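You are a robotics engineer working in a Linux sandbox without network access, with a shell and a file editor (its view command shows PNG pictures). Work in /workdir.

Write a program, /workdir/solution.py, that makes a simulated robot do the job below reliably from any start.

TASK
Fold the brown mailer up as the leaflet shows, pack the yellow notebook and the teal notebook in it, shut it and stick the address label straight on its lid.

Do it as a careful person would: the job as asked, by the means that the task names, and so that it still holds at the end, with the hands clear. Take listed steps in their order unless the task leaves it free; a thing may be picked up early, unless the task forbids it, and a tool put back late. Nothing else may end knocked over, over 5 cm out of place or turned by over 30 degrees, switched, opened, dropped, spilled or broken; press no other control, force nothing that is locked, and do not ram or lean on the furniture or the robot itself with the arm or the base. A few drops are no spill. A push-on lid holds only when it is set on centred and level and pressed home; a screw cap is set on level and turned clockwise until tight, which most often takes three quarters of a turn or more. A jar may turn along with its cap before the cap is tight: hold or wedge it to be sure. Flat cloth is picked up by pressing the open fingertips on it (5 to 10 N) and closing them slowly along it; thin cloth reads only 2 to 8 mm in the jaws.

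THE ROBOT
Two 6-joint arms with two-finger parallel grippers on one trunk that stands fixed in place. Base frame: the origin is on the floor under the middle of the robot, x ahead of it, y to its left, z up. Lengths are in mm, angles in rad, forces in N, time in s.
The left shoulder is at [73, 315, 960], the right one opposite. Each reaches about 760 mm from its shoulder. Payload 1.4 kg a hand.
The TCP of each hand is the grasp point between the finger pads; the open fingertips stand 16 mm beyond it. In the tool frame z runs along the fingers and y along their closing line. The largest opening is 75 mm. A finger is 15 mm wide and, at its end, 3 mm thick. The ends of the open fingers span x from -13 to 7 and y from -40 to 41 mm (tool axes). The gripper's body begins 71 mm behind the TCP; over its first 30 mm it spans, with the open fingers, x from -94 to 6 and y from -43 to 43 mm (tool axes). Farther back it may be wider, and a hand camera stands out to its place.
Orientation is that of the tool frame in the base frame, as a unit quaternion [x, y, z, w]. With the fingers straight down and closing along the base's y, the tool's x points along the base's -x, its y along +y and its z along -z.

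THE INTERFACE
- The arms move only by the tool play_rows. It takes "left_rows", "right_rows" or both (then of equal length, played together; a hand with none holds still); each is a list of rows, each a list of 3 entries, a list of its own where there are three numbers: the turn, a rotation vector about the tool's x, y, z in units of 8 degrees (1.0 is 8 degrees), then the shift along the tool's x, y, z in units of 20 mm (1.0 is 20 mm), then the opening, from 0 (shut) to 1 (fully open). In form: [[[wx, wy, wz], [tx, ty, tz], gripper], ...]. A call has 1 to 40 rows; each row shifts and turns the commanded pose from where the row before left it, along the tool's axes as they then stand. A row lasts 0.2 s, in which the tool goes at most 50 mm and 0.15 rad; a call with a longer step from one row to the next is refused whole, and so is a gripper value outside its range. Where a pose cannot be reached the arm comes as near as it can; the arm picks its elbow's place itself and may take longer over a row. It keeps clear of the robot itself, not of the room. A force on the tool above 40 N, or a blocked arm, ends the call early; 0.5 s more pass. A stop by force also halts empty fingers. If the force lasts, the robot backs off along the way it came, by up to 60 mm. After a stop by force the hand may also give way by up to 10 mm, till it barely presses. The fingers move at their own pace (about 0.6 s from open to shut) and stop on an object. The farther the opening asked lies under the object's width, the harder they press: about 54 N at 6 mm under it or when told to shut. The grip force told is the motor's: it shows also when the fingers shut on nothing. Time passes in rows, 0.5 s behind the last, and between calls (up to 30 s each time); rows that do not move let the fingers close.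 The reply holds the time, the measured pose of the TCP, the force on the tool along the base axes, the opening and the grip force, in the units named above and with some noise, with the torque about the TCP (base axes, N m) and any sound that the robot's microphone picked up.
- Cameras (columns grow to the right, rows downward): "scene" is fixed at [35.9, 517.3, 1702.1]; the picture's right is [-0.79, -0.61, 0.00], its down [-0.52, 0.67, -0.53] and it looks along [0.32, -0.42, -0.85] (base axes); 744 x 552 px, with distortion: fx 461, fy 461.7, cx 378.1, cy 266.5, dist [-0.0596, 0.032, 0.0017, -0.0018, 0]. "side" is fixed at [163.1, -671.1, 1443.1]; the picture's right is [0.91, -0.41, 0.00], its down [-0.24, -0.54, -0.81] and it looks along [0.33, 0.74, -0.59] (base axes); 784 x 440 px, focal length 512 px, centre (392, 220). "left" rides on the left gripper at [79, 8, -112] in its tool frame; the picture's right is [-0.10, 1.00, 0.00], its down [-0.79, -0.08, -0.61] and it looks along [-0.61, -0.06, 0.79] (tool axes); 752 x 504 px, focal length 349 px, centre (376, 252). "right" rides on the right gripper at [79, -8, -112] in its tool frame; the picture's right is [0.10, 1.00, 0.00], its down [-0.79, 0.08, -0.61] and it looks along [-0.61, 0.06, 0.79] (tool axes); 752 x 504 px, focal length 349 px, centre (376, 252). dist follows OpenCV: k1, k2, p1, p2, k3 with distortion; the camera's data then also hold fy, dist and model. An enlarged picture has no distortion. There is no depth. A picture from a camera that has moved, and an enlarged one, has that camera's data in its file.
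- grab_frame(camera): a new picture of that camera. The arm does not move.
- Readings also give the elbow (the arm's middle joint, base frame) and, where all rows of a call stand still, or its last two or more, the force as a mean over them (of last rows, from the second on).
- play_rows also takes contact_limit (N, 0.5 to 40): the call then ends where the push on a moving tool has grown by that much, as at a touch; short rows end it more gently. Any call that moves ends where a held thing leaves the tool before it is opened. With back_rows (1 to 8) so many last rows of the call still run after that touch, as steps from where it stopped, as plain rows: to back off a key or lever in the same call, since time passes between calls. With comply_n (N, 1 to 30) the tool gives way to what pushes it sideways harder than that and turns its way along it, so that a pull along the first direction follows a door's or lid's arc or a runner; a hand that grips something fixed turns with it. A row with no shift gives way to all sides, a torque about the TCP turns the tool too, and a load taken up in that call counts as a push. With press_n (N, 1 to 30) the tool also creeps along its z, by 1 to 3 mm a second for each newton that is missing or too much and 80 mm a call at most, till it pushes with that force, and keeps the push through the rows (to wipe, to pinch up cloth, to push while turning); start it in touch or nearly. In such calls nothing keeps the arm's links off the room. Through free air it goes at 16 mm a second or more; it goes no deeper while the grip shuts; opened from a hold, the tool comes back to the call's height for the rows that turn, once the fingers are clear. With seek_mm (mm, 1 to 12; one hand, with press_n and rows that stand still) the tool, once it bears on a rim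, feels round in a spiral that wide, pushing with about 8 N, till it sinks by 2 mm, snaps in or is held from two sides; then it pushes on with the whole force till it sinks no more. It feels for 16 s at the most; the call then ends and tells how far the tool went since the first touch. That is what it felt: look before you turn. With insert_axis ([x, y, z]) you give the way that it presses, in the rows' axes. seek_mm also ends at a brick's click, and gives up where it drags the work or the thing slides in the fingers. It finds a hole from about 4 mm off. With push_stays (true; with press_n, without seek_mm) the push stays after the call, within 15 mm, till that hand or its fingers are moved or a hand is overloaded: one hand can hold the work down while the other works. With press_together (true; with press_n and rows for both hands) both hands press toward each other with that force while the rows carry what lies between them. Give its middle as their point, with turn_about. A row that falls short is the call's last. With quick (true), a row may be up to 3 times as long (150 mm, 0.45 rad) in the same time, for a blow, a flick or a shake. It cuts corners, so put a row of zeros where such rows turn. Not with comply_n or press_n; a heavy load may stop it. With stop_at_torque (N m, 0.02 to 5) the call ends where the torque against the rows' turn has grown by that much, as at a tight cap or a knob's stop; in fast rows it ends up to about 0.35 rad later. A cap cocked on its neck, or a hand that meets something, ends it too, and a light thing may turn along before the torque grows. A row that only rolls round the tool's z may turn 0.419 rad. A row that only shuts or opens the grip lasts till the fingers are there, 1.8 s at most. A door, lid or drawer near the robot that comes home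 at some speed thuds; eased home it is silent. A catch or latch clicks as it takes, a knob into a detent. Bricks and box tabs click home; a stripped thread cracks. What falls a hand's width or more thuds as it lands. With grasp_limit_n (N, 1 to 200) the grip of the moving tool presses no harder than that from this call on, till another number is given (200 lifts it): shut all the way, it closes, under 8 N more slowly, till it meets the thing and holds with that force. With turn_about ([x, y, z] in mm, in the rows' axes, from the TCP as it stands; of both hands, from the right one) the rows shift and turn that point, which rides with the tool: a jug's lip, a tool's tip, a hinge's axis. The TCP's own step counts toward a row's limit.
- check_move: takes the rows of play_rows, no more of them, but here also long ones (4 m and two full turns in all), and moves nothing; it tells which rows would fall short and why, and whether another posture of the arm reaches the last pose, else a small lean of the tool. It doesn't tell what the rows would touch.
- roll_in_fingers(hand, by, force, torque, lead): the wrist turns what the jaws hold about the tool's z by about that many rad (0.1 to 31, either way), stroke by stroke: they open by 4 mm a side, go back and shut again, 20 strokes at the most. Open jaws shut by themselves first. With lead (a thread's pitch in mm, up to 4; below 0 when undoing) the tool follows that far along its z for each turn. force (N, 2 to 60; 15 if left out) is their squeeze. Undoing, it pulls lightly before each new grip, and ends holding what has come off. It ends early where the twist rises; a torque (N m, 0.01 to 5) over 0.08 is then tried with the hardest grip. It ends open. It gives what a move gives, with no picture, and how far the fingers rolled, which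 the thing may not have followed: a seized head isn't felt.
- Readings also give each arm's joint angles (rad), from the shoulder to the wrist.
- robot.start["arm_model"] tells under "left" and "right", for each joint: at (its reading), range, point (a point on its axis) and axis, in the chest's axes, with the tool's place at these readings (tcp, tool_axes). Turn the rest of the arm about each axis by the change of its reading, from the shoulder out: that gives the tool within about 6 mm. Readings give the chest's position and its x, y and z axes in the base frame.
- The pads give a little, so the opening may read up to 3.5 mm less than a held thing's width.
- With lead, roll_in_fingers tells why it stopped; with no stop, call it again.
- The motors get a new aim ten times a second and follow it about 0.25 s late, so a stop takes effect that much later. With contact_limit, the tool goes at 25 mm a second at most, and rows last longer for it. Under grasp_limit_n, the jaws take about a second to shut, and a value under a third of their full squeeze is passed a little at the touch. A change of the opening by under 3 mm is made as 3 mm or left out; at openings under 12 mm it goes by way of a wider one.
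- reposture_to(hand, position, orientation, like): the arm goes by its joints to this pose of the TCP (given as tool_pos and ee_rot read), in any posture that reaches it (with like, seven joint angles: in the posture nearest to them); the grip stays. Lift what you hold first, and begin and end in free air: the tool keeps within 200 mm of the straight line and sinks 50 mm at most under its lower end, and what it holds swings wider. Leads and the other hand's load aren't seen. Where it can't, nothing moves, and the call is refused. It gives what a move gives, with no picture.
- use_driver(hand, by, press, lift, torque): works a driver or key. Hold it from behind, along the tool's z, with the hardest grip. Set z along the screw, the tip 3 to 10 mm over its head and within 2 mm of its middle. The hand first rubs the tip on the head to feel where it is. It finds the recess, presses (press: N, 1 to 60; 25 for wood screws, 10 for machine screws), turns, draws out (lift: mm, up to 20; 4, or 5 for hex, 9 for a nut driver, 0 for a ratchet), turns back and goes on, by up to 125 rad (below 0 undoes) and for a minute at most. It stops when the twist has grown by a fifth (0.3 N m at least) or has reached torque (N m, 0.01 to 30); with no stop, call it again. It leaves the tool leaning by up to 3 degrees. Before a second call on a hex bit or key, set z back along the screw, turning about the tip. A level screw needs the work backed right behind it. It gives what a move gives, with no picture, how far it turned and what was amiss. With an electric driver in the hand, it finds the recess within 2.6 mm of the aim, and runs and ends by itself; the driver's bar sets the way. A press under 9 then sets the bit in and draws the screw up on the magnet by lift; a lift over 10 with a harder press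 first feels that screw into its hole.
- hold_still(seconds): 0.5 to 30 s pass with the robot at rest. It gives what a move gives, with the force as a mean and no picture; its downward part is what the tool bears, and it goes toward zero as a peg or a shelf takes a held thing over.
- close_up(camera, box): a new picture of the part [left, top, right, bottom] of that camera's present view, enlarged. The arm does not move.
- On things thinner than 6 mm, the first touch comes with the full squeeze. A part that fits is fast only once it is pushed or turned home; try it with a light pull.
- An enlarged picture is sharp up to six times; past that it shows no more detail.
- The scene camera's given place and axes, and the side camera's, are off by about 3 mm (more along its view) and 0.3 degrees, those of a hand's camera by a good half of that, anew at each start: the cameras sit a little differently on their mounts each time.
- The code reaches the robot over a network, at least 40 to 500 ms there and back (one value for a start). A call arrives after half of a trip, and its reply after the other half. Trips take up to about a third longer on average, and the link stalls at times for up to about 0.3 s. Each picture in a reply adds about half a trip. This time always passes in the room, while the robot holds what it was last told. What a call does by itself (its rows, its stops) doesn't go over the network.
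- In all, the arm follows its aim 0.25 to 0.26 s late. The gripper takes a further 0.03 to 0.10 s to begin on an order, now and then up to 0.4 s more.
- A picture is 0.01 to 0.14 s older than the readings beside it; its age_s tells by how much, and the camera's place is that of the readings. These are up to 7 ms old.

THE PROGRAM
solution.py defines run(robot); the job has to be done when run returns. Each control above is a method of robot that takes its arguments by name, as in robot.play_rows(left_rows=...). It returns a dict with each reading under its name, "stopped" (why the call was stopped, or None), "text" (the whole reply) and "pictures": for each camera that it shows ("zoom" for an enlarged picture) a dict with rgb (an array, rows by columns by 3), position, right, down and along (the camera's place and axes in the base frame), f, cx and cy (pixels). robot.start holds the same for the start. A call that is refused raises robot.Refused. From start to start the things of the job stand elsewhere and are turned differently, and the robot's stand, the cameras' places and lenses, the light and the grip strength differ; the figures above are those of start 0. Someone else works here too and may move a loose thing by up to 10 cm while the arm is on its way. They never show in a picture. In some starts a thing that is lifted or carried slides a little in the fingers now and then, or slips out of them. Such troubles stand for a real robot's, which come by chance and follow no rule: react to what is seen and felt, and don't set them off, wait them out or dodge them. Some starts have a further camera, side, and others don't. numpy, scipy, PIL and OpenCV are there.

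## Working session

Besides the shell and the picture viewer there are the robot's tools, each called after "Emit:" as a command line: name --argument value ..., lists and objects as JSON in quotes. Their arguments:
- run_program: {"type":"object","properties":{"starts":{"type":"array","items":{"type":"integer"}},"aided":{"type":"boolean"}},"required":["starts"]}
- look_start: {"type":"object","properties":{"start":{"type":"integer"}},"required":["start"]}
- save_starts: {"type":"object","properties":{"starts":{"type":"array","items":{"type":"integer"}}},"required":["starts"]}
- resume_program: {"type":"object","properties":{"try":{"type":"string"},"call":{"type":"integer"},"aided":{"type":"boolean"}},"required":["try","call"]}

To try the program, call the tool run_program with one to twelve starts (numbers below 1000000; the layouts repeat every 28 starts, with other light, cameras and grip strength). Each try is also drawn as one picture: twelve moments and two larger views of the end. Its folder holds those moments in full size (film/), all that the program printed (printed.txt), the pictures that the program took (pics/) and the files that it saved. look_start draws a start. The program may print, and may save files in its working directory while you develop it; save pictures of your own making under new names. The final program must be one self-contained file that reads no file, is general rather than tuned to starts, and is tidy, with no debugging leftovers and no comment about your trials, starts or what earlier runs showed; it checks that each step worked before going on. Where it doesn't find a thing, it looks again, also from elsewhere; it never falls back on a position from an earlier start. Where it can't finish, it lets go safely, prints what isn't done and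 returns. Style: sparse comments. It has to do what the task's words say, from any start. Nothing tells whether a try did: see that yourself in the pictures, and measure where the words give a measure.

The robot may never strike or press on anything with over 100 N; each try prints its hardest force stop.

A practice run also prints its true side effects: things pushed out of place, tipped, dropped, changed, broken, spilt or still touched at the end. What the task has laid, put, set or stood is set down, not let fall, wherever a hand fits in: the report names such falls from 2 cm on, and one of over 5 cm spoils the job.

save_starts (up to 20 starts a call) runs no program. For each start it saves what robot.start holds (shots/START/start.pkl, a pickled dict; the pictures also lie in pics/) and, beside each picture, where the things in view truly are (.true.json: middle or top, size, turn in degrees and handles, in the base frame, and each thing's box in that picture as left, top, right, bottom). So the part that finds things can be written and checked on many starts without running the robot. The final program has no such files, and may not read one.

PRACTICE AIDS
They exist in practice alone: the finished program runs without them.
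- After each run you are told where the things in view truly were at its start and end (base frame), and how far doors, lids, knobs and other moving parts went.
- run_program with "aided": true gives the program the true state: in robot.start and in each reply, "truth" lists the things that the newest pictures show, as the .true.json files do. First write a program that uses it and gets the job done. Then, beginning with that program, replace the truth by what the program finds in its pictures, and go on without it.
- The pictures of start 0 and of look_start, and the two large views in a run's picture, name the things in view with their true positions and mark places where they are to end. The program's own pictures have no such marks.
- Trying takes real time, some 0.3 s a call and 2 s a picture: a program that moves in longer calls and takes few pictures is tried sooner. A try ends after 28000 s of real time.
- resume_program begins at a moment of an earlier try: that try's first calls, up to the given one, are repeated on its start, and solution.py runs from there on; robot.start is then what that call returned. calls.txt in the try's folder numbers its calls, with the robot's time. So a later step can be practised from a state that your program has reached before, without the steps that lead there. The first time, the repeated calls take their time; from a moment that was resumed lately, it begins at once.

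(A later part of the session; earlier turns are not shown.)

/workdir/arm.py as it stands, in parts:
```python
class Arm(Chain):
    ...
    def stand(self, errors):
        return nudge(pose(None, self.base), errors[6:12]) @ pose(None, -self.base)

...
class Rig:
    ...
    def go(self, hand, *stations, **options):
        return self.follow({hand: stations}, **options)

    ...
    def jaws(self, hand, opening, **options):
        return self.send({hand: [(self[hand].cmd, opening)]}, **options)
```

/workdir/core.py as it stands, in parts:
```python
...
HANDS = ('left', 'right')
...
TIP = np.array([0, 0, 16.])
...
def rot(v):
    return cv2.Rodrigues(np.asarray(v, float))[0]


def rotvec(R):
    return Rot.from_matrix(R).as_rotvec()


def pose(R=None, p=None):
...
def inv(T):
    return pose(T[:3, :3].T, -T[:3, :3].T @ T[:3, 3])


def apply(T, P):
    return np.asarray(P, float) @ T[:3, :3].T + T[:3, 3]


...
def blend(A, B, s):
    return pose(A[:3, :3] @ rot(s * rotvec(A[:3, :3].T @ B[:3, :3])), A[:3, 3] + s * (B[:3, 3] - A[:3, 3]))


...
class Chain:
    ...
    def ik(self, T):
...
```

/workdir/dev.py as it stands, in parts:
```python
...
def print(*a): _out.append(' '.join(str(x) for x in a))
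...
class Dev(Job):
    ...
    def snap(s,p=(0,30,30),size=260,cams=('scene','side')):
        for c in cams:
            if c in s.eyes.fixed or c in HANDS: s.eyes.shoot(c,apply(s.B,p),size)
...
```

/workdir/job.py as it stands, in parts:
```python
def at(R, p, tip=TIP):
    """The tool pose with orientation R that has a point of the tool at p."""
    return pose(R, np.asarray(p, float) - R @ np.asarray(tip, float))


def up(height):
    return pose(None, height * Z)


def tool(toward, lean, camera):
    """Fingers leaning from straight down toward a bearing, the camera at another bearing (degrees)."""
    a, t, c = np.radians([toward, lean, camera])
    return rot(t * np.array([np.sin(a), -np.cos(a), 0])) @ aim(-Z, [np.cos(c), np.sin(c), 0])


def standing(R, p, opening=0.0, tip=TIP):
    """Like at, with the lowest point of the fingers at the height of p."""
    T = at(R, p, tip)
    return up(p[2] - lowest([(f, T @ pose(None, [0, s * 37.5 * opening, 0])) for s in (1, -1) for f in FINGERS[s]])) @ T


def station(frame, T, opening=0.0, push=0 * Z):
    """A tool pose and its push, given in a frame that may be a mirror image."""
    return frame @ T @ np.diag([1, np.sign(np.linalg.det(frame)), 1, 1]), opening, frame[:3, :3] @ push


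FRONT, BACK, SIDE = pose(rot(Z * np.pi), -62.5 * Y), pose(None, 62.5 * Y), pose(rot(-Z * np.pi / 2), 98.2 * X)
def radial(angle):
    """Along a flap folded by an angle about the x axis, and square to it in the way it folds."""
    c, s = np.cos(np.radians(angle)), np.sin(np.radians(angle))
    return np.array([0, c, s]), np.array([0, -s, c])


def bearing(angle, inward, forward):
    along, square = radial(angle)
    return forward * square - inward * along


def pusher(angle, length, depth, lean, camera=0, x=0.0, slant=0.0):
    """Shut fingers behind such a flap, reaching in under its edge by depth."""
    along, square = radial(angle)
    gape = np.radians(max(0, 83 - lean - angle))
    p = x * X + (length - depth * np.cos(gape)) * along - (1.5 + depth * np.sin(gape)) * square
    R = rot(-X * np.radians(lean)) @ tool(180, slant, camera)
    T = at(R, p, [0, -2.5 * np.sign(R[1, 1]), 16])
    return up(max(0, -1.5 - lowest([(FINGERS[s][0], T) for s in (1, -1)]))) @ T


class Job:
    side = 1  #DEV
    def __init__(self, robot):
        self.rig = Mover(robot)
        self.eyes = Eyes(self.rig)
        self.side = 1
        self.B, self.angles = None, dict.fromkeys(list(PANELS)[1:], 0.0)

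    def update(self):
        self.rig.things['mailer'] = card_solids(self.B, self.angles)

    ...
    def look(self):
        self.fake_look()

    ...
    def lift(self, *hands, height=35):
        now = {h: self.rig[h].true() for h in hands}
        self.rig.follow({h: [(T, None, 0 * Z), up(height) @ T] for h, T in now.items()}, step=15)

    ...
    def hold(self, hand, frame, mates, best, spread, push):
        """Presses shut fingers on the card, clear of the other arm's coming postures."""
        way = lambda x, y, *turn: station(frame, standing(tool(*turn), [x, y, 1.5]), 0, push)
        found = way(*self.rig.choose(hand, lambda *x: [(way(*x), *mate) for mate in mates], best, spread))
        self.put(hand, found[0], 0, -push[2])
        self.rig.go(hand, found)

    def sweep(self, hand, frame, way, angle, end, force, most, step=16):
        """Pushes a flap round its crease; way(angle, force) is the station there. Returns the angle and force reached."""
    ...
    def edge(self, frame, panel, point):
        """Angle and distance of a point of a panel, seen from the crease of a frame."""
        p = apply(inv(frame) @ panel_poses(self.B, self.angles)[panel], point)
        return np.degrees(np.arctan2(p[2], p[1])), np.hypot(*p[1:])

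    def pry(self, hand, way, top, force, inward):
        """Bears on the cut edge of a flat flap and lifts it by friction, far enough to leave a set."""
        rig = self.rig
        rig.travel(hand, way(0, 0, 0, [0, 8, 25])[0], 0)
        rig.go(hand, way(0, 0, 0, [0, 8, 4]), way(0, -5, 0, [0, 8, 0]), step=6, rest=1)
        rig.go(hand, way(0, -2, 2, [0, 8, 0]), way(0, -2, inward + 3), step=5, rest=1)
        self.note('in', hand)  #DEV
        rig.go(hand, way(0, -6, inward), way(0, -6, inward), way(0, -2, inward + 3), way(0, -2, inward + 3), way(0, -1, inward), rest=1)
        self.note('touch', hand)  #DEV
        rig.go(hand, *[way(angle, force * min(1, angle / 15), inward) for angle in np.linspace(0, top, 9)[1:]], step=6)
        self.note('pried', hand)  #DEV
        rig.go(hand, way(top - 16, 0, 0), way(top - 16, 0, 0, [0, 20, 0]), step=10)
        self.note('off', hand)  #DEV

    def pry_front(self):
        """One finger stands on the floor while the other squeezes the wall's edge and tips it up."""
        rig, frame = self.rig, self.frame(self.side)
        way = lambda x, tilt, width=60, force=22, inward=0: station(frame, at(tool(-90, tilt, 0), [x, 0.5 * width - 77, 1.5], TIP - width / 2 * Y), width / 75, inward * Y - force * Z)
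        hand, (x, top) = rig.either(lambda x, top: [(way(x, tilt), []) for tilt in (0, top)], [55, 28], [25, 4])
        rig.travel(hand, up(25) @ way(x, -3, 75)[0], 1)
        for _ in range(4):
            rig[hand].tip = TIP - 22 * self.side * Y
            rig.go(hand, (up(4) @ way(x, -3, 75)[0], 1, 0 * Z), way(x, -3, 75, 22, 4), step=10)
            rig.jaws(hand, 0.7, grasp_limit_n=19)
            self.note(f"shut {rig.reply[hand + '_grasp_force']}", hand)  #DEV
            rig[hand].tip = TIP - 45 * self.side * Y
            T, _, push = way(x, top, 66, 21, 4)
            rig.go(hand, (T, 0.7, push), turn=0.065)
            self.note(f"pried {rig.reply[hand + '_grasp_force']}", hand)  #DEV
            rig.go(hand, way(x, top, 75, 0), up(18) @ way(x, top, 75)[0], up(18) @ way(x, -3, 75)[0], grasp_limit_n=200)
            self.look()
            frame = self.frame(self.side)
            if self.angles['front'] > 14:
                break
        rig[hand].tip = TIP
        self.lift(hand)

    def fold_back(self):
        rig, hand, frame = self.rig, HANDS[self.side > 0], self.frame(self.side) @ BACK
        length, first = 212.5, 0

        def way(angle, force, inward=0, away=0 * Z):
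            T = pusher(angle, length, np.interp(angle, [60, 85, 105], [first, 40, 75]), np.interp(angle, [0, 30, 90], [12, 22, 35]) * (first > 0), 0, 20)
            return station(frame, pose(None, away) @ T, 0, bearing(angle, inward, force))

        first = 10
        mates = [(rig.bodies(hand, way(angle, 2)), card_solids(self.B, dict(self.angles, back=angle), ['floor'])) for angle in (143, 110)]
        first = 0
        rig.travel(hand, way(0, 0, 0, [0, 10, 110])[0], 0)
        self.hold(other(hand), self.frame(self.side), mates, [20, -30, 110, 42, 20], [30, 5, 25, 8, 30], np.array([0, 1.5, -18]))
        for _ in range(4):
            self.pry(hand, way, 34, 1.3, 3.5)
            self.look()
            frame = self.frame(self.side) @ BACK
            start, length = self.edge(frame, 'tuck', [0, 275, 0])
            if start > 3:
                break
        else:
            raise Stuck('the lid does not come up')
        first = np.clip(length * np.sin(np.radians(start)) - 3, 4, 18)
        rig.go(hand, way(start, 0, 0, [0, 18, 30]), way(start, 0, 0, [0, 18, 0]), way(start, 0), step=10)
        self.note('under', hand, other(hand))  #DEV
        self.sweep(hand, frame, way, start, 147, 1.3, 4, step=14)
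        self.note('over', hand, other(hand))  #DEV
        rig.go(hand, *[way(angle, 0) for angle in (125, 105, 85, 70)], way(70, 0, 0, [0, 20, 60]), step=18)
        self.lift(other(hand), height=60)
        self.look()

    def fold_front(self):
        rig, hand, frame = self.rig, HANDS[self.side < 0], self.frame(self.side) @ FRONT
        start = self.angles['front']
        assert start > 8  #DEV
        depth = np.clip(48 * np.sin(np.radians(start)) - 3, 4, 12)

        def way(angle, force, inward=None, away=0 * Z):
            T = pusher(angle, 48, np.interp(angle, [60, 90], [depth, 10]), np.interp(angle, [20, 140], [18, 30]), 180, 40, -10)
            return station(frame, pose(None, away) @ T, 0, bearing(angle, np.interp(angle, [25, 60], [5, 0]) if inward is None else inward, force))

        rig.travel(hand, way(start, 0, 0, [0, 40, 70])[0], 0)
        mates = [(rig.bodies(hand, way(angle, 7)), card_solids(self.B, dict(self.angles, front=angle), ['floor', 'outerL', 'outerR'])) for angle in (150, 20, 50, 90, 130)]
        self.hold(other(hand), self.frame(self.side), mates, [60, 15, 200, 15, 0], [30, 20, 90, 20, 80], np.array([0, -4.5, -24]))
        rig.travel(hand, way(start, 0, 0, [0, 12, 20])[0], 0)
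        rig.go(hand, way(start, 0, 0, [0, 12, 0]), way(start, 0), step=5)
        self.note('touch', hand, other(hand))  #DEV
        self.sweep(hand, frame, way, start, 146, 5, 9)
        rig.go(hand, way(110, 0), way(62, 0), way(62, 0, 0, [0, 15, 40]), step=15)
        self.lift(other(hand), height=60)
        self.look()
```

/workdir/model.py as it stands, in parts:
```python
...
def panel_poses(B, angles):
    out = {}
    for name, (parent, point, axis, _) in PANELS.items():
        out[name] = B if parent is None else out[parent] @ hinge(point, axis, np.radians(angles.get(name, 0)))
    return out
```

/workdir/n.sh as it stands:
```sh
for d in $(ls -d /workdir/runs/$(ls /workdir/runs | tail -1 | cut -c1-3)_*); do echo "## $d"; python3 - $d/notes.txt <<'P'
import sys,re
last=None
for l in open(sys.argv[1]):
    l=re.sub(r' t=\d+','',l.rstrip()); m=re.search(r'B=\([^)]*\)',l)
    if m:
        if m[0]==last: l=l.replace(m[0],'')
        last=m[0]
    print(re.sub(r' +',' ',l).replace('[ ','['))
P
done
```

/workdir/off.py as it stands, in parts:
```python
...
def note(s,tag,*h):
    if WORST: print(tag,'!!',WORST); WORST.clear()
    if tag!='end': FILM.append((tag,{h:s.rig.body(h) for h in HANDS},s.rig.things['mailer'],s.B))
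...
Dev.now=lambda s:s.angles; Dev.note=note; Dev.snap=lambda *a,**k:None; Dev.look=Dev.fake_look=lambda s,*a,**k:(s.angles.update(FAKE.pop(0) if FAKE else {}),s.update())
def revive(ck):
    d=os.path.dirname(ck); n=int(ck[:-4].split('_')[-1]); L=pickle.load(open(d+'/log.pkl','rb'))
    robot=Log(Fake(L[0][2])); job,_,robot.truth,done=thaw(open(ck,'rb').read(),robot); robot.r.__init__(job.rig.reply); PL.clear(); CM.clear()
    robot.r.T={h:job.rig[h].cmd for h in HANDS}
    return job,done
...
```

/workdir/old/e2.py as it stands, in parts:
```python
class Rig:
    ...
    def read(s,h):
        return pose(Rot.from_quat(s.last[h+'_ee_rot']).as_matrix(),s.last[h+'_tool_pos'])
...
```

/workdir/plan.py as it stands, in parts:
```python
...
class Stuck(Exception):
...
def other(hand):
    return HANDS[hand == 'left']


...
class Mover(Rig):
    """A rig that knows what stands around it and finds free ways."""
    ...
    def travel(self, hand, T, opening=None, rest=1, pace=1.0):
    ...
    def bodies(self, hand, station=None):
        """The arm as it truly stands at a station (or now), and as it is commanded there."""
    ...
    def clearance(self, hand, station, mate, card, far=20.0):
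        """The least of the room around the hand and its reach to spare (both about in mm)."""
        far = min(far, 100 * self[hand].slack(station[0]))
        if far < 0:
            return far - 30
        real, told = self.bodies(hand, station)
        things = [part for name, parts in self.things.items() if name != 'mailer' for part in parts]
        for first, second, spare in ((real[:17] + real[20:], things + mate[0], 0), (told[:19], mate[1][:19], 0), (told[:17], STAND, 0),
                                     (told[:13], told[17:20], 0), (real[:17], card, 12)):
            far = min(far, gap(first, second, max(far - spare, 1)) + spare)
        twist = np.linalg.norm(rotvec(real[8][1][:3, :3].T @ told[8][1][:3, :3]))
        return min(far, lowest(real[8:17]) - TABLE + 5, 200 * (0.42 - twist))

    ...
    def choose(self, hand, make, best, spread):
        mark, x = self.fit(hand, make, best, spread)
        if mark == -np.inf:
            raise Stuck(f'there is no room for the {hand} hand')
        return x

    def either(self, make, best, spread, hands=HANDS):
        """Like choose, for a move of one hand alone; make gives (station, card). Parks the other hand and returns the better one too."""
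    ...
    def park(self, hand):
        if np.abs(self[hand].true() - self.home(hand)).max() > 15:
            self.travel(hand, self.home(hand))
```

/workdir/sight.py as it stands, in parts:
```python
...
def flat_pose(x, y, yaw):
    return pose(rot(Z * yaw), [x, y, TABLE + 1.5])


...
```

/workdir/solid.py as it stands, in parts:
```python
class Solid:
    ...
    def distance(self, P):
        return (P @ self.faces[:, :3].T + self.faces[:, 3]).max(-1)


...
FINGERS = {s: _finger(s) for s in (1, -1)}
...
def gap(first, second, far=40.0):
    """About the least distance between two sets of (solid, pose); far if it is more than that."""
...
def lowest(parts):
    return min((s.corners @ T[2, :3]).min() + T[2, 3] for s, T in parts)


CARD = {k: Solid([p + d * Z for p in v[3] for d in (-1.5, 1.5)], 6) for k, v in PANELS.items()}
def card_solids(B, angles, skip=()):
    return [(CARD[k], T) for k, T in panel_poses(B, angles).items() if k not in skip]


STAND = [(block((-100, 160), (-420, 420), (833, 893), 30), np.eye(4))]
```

```bash
cd /workdir && sh n.sh
```

```text
## /workdir/runs/044_start19
== exp
fit left [8. -30. 92. 45. 6.] 19.0
-- pad 6 3.5
down #57 B=(404.0,119.0,162.7) |r e=[0.1 0.4 1.5] F=[0.2 -1.3 -6.6] w=75
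in #58 |r e=[0.7 -2.7 2.1] F=[-0.3 -3.6 -1. ] w=75
up #59 lid=10 back=10 tuck=2 |r e=[0.5 -2.7 -0.2] F=[-0.5 -3.4 -0.6] w=75
held #60 |r e=[0.5 -2.7 -0.2] F=[-0.5 -3.4 -0.6] w=75
-- pad 14 3.5
down #64 lid=-0 back=0 tuck=0 |r e=[-0.2 -0.3 1.8] F=[0.3 -1.2 -6.5] w=75
in #65 B=(404.2,119.2,162.7) |r e=[-0.1 -3.5 2.6] F=[-0.1 -3.7 -1.8] w=75
up #66 lid=10 back=10 tuck=2 |r e=[-0.2 -2.6 -0.1] F=[-0.4 -3.2 0.6] w=75
held #67 |r e=[-0.2 -2.6 -0.1] F=[-0.4 -3.2 0.6] w=75
-- out 14 3.5
down #71 lid=-0 back=0 tuck=-0 |r e=[-0.1 0.2 1.8] F=[0.2 -0.2 -6. ] w=0
in #72 |r e=[-0.7 -2.6 1.9] F=[-0.1 -3.3 -1.8] w=0
up #73 tuck=1 |r e=[-1.8 -14.1 1. ] F=[-0.6 -1.4 1.3] w=0
held #74 |r e=[-6.4 -23. 3.2] F=[-0.1 0.3 1.3] w=0
-- out 6 6
down #78 tuck=-0 |r e=[1.8 1.6 1.3] F=[0. -0.5 -6.5] w=0
in #79 B=(405.6,122.4,162.2) |r e=[-0.1 -7. 2.1] F=[-0.3 -5.3 -1.4] w=0
up #80 lid=10 back=9 tuck=2 |r e=[0.1 -7. -1.1] F=[-0.6 -4.9 1.6] w=0
held #81 |r e=[-0.4 -7.6 -0.7] F=[-0.5 -4.9 1.3] w=0
-- pad 6 6
down #85 B=(405.6,122.6,162.3) lid=-0 back=0 tuck=-0 |r e=[0.8 -0.8 1.5] F=[0.1 -1. -5.6] w=75
in #86 B=(405.8,123.0,162.4) |r e=[-0.7 -4.3 2.6] F=[-0.1 -6.3 -1.4] w=75
up #87 lid=10 back=9 tuck=2 |r e=[-0.1 -3.6 -0.4] F=[-0.4 -5.6 0.5] w=75
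held #88 |r e=[-0.1 -3.6 -0.4] F=[-0.4 -5.6 0.5] w=75
-- out 3 3.5
down #92 lid=-0 back=0 tuck=-0 |r e=[-0.1 0.1 1.8] F=[0.2 -0.3 -6. ] w=0
in #93 B=(405.9,123.2,162.4) |r e=[-1.5 -2.9 1.9] F=[0.2 -3.8 -2.1] w=0
up #94 B=(405.9,123.4,162.2) tuck=1 |r e=[-5.1 -23.3 4.9] F=[-0.4 -0.3 0.3] w=0
held #95 |r e=[-5.8 -24. 4.3] F=[-0.4 0. 1.3] w=0
-- pad 3 3.5
down #99 tuck=-0 |r e=[0.9 -0.5 1.8] F=[-0.1 -0.6 -5.3] w=75
in #100 |r e=[-2.9 -2.2 2.2] F=[0.2 -3.6 -1.6] w=75
up #101 lid=10 back=10 tuck=2 |r e=[-2.4 -2.3 -0.4] F=[0.2 -3.4 1.4] w=75
held #102 |r e=[-2.6 -2.5 0. ] F=[0.2 -3.5 1.1] w=75
done 181s #104 lid=-0 back=0
```

```bash
cd /workdir
python - <<'E'
s=open('plan.py').read()
s=s.replace("""        for first, second, spare in ((real[:17] + real[20:], things + mate[0], 0), (told[:19], mate[1][:19], 0), (told[:17], STAND, 0),
                                     (told[:13], told[17:20], 0), (real[:17], card, 12)):
            far = min(far, gap(first, second, max(far - spare, 1)) + spare)
""","""        for first, second in ((real[:17] + real[20:], things + mate[0]), (told[:19], mate[1][:19]), (told[:17], STAND), (told[:13], told[17:20])):
            far = min(far, gap(first, second, max(far, 1)))
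        far = min(far, 5 + 2 * gap(real[:17], card, max(far / 2 - 2.5, 1)))
""")
open('plan.py','w').write(s)

s=open('job.py').read()
a=s.index('def pusher'); b=s.index('class Job')
s=s[:a]+'''def pusher(angle, length, depth, lean, camera=0, x=0.0, slant=0.0, width=0.0):
    """The leading finger behind such a flap, reaching in under its edge by depth."""
    along, square = radial(angle)
    gape = np.radians(max(0, 83 - lean - angle))
    p = x * X + (length - depth * np.cos(gape)) * along - (1.5 + depth * np.sin(gape)) * square
    R = rot(-X * np.radians(lean)) @ tool(180, slant, camera)
    T = at(R, p, [0, -(2.5 + width / 2) * np.sign(R[1, 1]), 16])
    return up(max(0, -1.5 - lowest([(FINGERS[s][0], T) for s in (1, -1)]))) @ T


def against(name, P, T):
    """T moved square to a panel at P until the shut fingers touch its outer face."""
    points = apply(inv(P) @ T, np.vstack([TIP] + [f.points for s in (1, -1) for f in FINGERS[s][:2]]))
    near = CARD[name].distance(points * [1, 1, 0]) < 0
    return pose(None, P[:3, 2] * (-1.5 - points[near | (np.arange(len(points)) == 0), 2].max())) @ T


'''+s[b:]
a=s.index('    def pry(self'); b=s.index('    def pry_front')
s=s[:a]+'''    def card(self, *skip, **angles):
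        return card_solids(self.B, {**self.angles, **angles}, skip)

    def prier(self, frame, length, x, tilt=4.0, slant=0.0):
        """Stations at which the pad of an open finger bears on the cut edge of a flap."""
        def way(angle, force=0, inward=0, away=0 * Z):
            along, square = radial(angle)
            T = at(rot(-X * np.radians(tilt)) @ tool(180, slant, 0), x * X + length * along - 1.5 * square + away, TIP - 37.5 * Y)
            return station(frame, T, 1, bearing(angle, inward, force))
        return way

    def pry(self, hand, frame, way, top, force, inward):
        """Lifts a flat flap by friction, far enough to leave a set."""
        rig = self.rig
        rig.travel(hand, way(0, 0, 0, [0, 8, 25])[0], 1)
        rig[hand].tip = TIP - 37.5 * np.sign(np.linalg.det(frame)) * Y
        rig.go(hand, way(0, 0, 0, [0, 8, 4]), way(0, -5, 0, [0, 8, 0]), step=7, rest=1)
        rig.go(hand, way(0, -2, 2, [0, 8, 0]), *[way(0, -2, inward + 3)] * 2, way(0, -5, inward), way(0, -2, inward + 2), way(0, 0, inward), step=5, rest=1)
        rig.go(hand, *[way(angle, force * min(1, angle / 15), inward) for angle in np.linspace(0, top, 7)[1:]], step=10)
        self.note('pried', hand)  #DEV
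        rig.go(hand, way(0.4 * top), way(0.4 * top, 0, 0, [0, 12, 0]), way(0.4 * top, 0, 0, [0, 12, 30]), step=14)
        rig[hand].tip = TIP

'''+s[b:]
a=s.index('    def fold_back'); b=s.index("        rig.go(hand, way(start, 0, 0, [0, 18, 30])")
s=s[:a]+'''    def fold_back(self):
        rig, hand, frame = self.rig, HANDS[self.side > 0], self.frame(self.side) @ BACK
        length, first = 212.5, 10

        def way(angle, force, inward=0, away=0 * Z):
            T = pusher(angle, length, np.interp(angle, [60, 85, 105], [first, 40, 75]), np.interp(angle, [0, 30, 90], [10, 20, 35]), 0, 20)
            return station(frame, pose(None, away) @ T, 0, bearing(angle, inward, force))

        mates = [(rig.bodies(hand, way(angle, 2)), self.card('floor', back=angle)) for angle in (143, 110)]
        rig.travel(hand, way(0, 0, 0, [0, 10, 110])[0], 1)
        self.hold(other(hand), self.frame(self.side), mates, [20, -30, 110, 42, 20], [30, 5, 25, 8, 30], np.array([0, 1.5, -18]))
        for _ in range(4):
            self.pry(hand, frame, self.prier(frame, 212.5, 20), 40, 1.3, 3.5)
            self.look()
            frame = self.frame(self.side) @ BACK
            start, length = self.edge(frame, 'tuck', [0, 275, 0])
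            if start > 3:
                break
        else:
            raise Stuck('the lid does not come up')
        first = np.clip(length * np.sin(np.radians(start)) - 3, 4, 18)
'''+s[b:]
s=s.replace("self.sweep(hand, frame, way, start, 147, 1.3, 4, step=14)","self.sweep(hand, frame, way, start, 152, 1.3, 4, step=20)")
s=s.replace("card_solids(self.B, dict(self.angles, front=angle), ['floor', 'outerL', 'outerR'])","self.card('floor', 'outerL', 'outerR', front=angle)")
s+='''
    def carry(self, goal):
        """Takes the mailer by its front wall and slides it to a pose."""
        rig, angle = self.rig, self.angles['front']
        way = [blend(self.B, goal, s) for s in np.linspace(0, 1, 5)]
        best = None
        grip = lambda x, slant, camera: FRONT @ at(rot(X * np.radians(angle - 90)) @ tool(0, slant, 180 * (camera > 0)), x * X + 24 * radial(angle)[0])
        make = lambda *x: [((B @ grip(*x), 0.3, 0 * Z), card_solids(B, self.angles, ['front'])) for B in way]
        hand, found = rig.either(make, [0, 0, 0], [65, 25, 50])
        T = grip(*found)
        above = T @ pose(None, -45 * Z)
        rig.travel(hand, self.B @ above, 0.4)
        rig.go(hand, self.B @ T)
        rig.jaws(hand, 0, grasp_limit_n=20)
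        self.note('gripped', hand)  #DEV
        rig.go(hand, *[B @ T for B in way[1:]], step=18, rest=2)
        self.B = goal
        self.update()
        rig.jaws(hand, 0.4, grasp_limit_n=200)
        rig.go(hand, goal @ above)
        rig.park(hand)
        self.look()

    def turn(self, x, y, yaw):
        self.carry(flat_pose(x, y, np.radians(yaw)))

    def seen_from(self, side):
        """The angles of the mailer, mirrored if side is -1."""
        swap = str.maketrans('LR', 'RL') if side < 0 else {}
        return {name.translate(swap): angle for name, angle in self.angles.items()}

    def ear_way(self, side, name, toward, lean, camera, turn):
        frame, angles, sign = self.frame(side), self.seen_from(side), 1 if name == 'bear' else -1

        def way(angle, force=0, rise=0):
            P = panel_poses(np.eye(4), {**angles, name + 'R': angle})[name + 'R']
            T = at(tool(toward, lean, camera - sign * turn * angle), apply(P, [135, 86 * sign, -1.5]))
            return station(frame, up(rise) @ against(name + 'R', P, T), 0, force * P[:3, 2])
        return way

    def fold_side(self, side):
        rig, hand, tag = self.rig, HANDS[side > 0], 'LR'[side > 0]
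        frame, first = self.frame(side) @ SIDE, 10
        holder = [-45, -10, 20, 22, 270]
        mate = rig.bodies(other(hand), station(self.frame(side), standing(tool(*holder[2:]), [*holder[:2], 1.5]), 0, -20 * Z))

        def way(angle, force, inward=0, away=0 * Z):
            width = np.interp(angle, [50, 90], [0, 52])
            lean, slant = np.interp(angle, [10, 40, 90, 160], [14, 20, 20, 0]), np.interp(angle, [20, 80], [5, 21])
            T = pusher(angle, 101, np.interp(angle, [50, 90], [first, 15]), lean, 0, 0, slant, width)
            return station(frame, pose(None, away) @ T, width / 75, bearing(angle, inward, force))

        def roll(angle, force):
            T = pusher(angle, 53, 15, np.interp(angle, [90, 160], [20, 0]), 0, 0, 21, 52)
            return station(frame @ up(48), T, 52 / 75, bearing(angle, 0, force))

        def wipe(angle, force):
            c, s = np.cos(np.radians(angle)), np.sin(np.radians(angle))
            inner, outer = -6.8 - 30 * c, np.interp(angle, [0, 15, 35], [15, 15, 3])
            return station(frame, at(tool(180, 21, 0), [0, (inner + outer) / 2, 50 - 32 * s]), (outer - inner) / 75, -force * c * Z)

        ears, mates = {}, [rig.bodies(hand, s) for s in (roll(185, 5), wipe(70, 5), roll(120, 5))]
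        for name in ('bear', 'fear'):
            make = lambda *x: [(self.ear_way(side, name, *x)(angle, 1.5), mate, self.card(name + tag, 'floor')) for angle in (155, -20, 40, 100)]
            found = rig.choose(hand, make, [140, 20, 250, 0.2], [60, 15, 70, 0.4])
            ears[name] = self.ear_way(side, name, *found)
            mates += [rig.bodies(hand, ears[name](angle, 1.5)) for angle in (155, 90)]
        rig.park(hand)
        self.hold(other(hand), self.frame(side), [(m, self.card('floor')) for m in mates], holder, [25, 20, 60, 12, 60], np.array([2, 0, -20]))
        for name, ear in ears.items():
            rig.travel(hand, ear(-20, 0, 45)[0], 0)
            rig.go(hand, ear(-20), *[ear(angle, 1.3) for angle in np.linspace(0, 158, 9)], step=9, rest=1)
            self.note('ear', hand)  #DEV
            rig.go(hand, ear(125, 0.5), ear(100, 0), ear(100, 0, 55), step=15)
            self.angles[name + tag] = 82
            self.update()
        self.look()
        for _ in range(4):
            frame = self.frame(side) @ SIDE
            self.pry(hand, frame, self.prier(frame, 101, 8), 38, 1.7, 4)
            self.look()
            start, _ = self.edge(frame, 'inner' + tag, [199.2 * side, 0, 0])
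            if start > 5:
                break
        else:
            raise Stuck('a side flap does not come up')
        first = np.clip(101 * np.sin(np.radians(start)) - 3, 4, 15)
        rig.go(hand, way(start, 0, 0, [0, 15, 30]), way(start, 0, 0, [0, 15, 0]), way(start, 0), step=10)
        self.note('under', hand, other(hand))  #DEV
        self.sweep(hand, frame, way, start, 90, 1.8, 4, step=20)
        self.snap((60 * side, 0, 40), 130)  #DEV
        self.sweep(hand, frame @ up(48), roll, 90, 180, 4, 9, step=18)
        self.snap((60 * side, 0, 40), 130)  #DEV
        for angle in (0, 15, 35, 55, 70):
            rig.go(hand, wipe(angle, 6), step=6, rest=1)
            self.note(f'wipe {angle}', hand)  #DEV
        self.snap((60 * side, 0, 40), 130)  #DEV
        rig.jaws(hand, 0, grasp_limit_n=25)
        self.note('shut', hand)  #DEV
        rig.jaws(hand, 0.35, grasp_limit_n=200)
        self.lift(hand, other(hand), height=70)
        self.look()
'''
s=s.replace("        best = None\n","")
open('job.py','w').write(s)
E
cat > st.py <<'E'
STEPS=['calibrate','fake_survey','sides','pry_front','fold_back','fold_front','turn(400,35,-90)','fold_side(1)','fold_side(-1)']
Dev.sides=lambda s:setattr(s,'side',1 if s.B[0,0]<0 else -1)
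FAKE=[{},{},{'outerR':12},{'outerR':90,'topR':90,'innerR':90,'front':85,'back':85,'fearR':90,'bearR':90},{},{'outerL':12},{}]
E
python off.py st.py 43 6
```

```text
fit left [47.4 -9.1  4.8] -34.9
fit right [-65.   25.    0.5] -109.1Traceback (most recent call last):
  File "/workdir/off.py", line 53, in <module>
    t=time.time(); eval('job.'+step+('' if '(' in step else '()')); job.note('end'); print('==',step,f"{time.time()-t:.1f}s cpu, t={job.rig.reply['t']:.0f}")
                   ~~~~^^^^^^^^^^^^^^^^^^^^^^^^^^^^^^^^^^^^^^^^^^^
  File "<string>", line 1, in <module>
  File "<string>", line 1149, in turn
  File "<string>", line 1133, in carry
  File "<string>", line 685, in either
Stuck: there is no room for a hand
```

```bash
cd /workdir && python - <<'E'
s=open('off.py').read()
s=s.replace("def revive(ck):","""def why(rig,hand,station,mate,card):
    a=rig[hand]; T=inv(a.stand(a.errors))@station[0]; q=a.ik(T)[0]-a.errors[:6]; m=np.minimum(q-a.LO,a.HI-q)
    real,told=rig.bodies(hand,station)
    v={f'j{m.argmin()+1}':100*m.min(),'reach':100*(q[2]-.55) if a.ik(T)[1]<0 else -31-a.ik(T)[1]}
    v.update({n:gap(real[:17]+real[20:],p) for n,p in rig.things.items() if n!='mailer'})
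    v.update(mate=gap(real[:17]+real[20:],mate[0]),cmdmate=gap(told[:19],mate[1][:19]),cmdstand=gap(told[:17],STAND),self=gap(told[:13],told[17:20]),table=lowest(real[8:17])-755,
        twist=200*(.42-np.linalg.norm(rotvec(real[8][1][:3,:3].T@told[8][1][:3,:3]))))
    for c in card: v['card '+[k for k in CARD if CARD[k].corners.shape==c[0].corners.shape and np.allclose(CARD[k].corners,c[0].corners)][0]]=5+2*gap(real[:17],[c])
    return {k:round(float(x)) for k,x in v.items() if x<12}
_fit=Mover.fit
def fit(rig,hand,make,best,spread):
    mark,x=_fit(rig,hand,make,best,spread)
    w=[why(rig,hand,*m) for m in make(*x)]
    if any(w): print('    why',w)
    return mark,x
Mover.fit=fit
def revive(ck):""")
open('off.py','w').write(s)
E
python off.py st.py 43 6 2>&1 | grep -v "^  File\|^    [t~]"
```

```text
fit left [47.4 -9.1  4.8] -34.9
    why [{'j4': 1, 'reach': -1}, {}, {}, {}, {'j6': -5}]
fit right [-65.   25.    0.5] -109.1
    why [{'j4': -22, 'reach': -160, 'stand': 5, 'cmdstand': 12, 'card floor': 7, 'card back': 2, 'card bearR': 8}, {'j4': -1, 'reach': -59, 'stand': -1, 'cmdstand': 5, 'card fearR': 2}, {'stand': 0, 'cmdstand': 8}, {}, {}]
Traceback (most recent call last):
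Stuck: there is no room for a hand
```

```bash
cd /workdir && ls && wc -l *.py
```

```text
arm.py
core.py
dev.py
draw.py
job.py
mk.py
model.py
n.sh
off.py
old
pics
plan.py
q.py
runs
shots
show.py
sight.py
solid.py
solution.py
st.py
st_front.py
start0
ut.py
v
vis.py
   170 arm.py
   105 core.py
   101 dev.py
    21 draw.py
   350 job.py
    13 mk.py
    37 model.py
    72 off.py
   168 plan.py
    14 q.py
    12 show.py
   182 sight.py
    87 solid.py
  1235 solution.py
     3 st.py
    40 st_front.py
    40 ut.py
   127 vis.py
  2777 total
```

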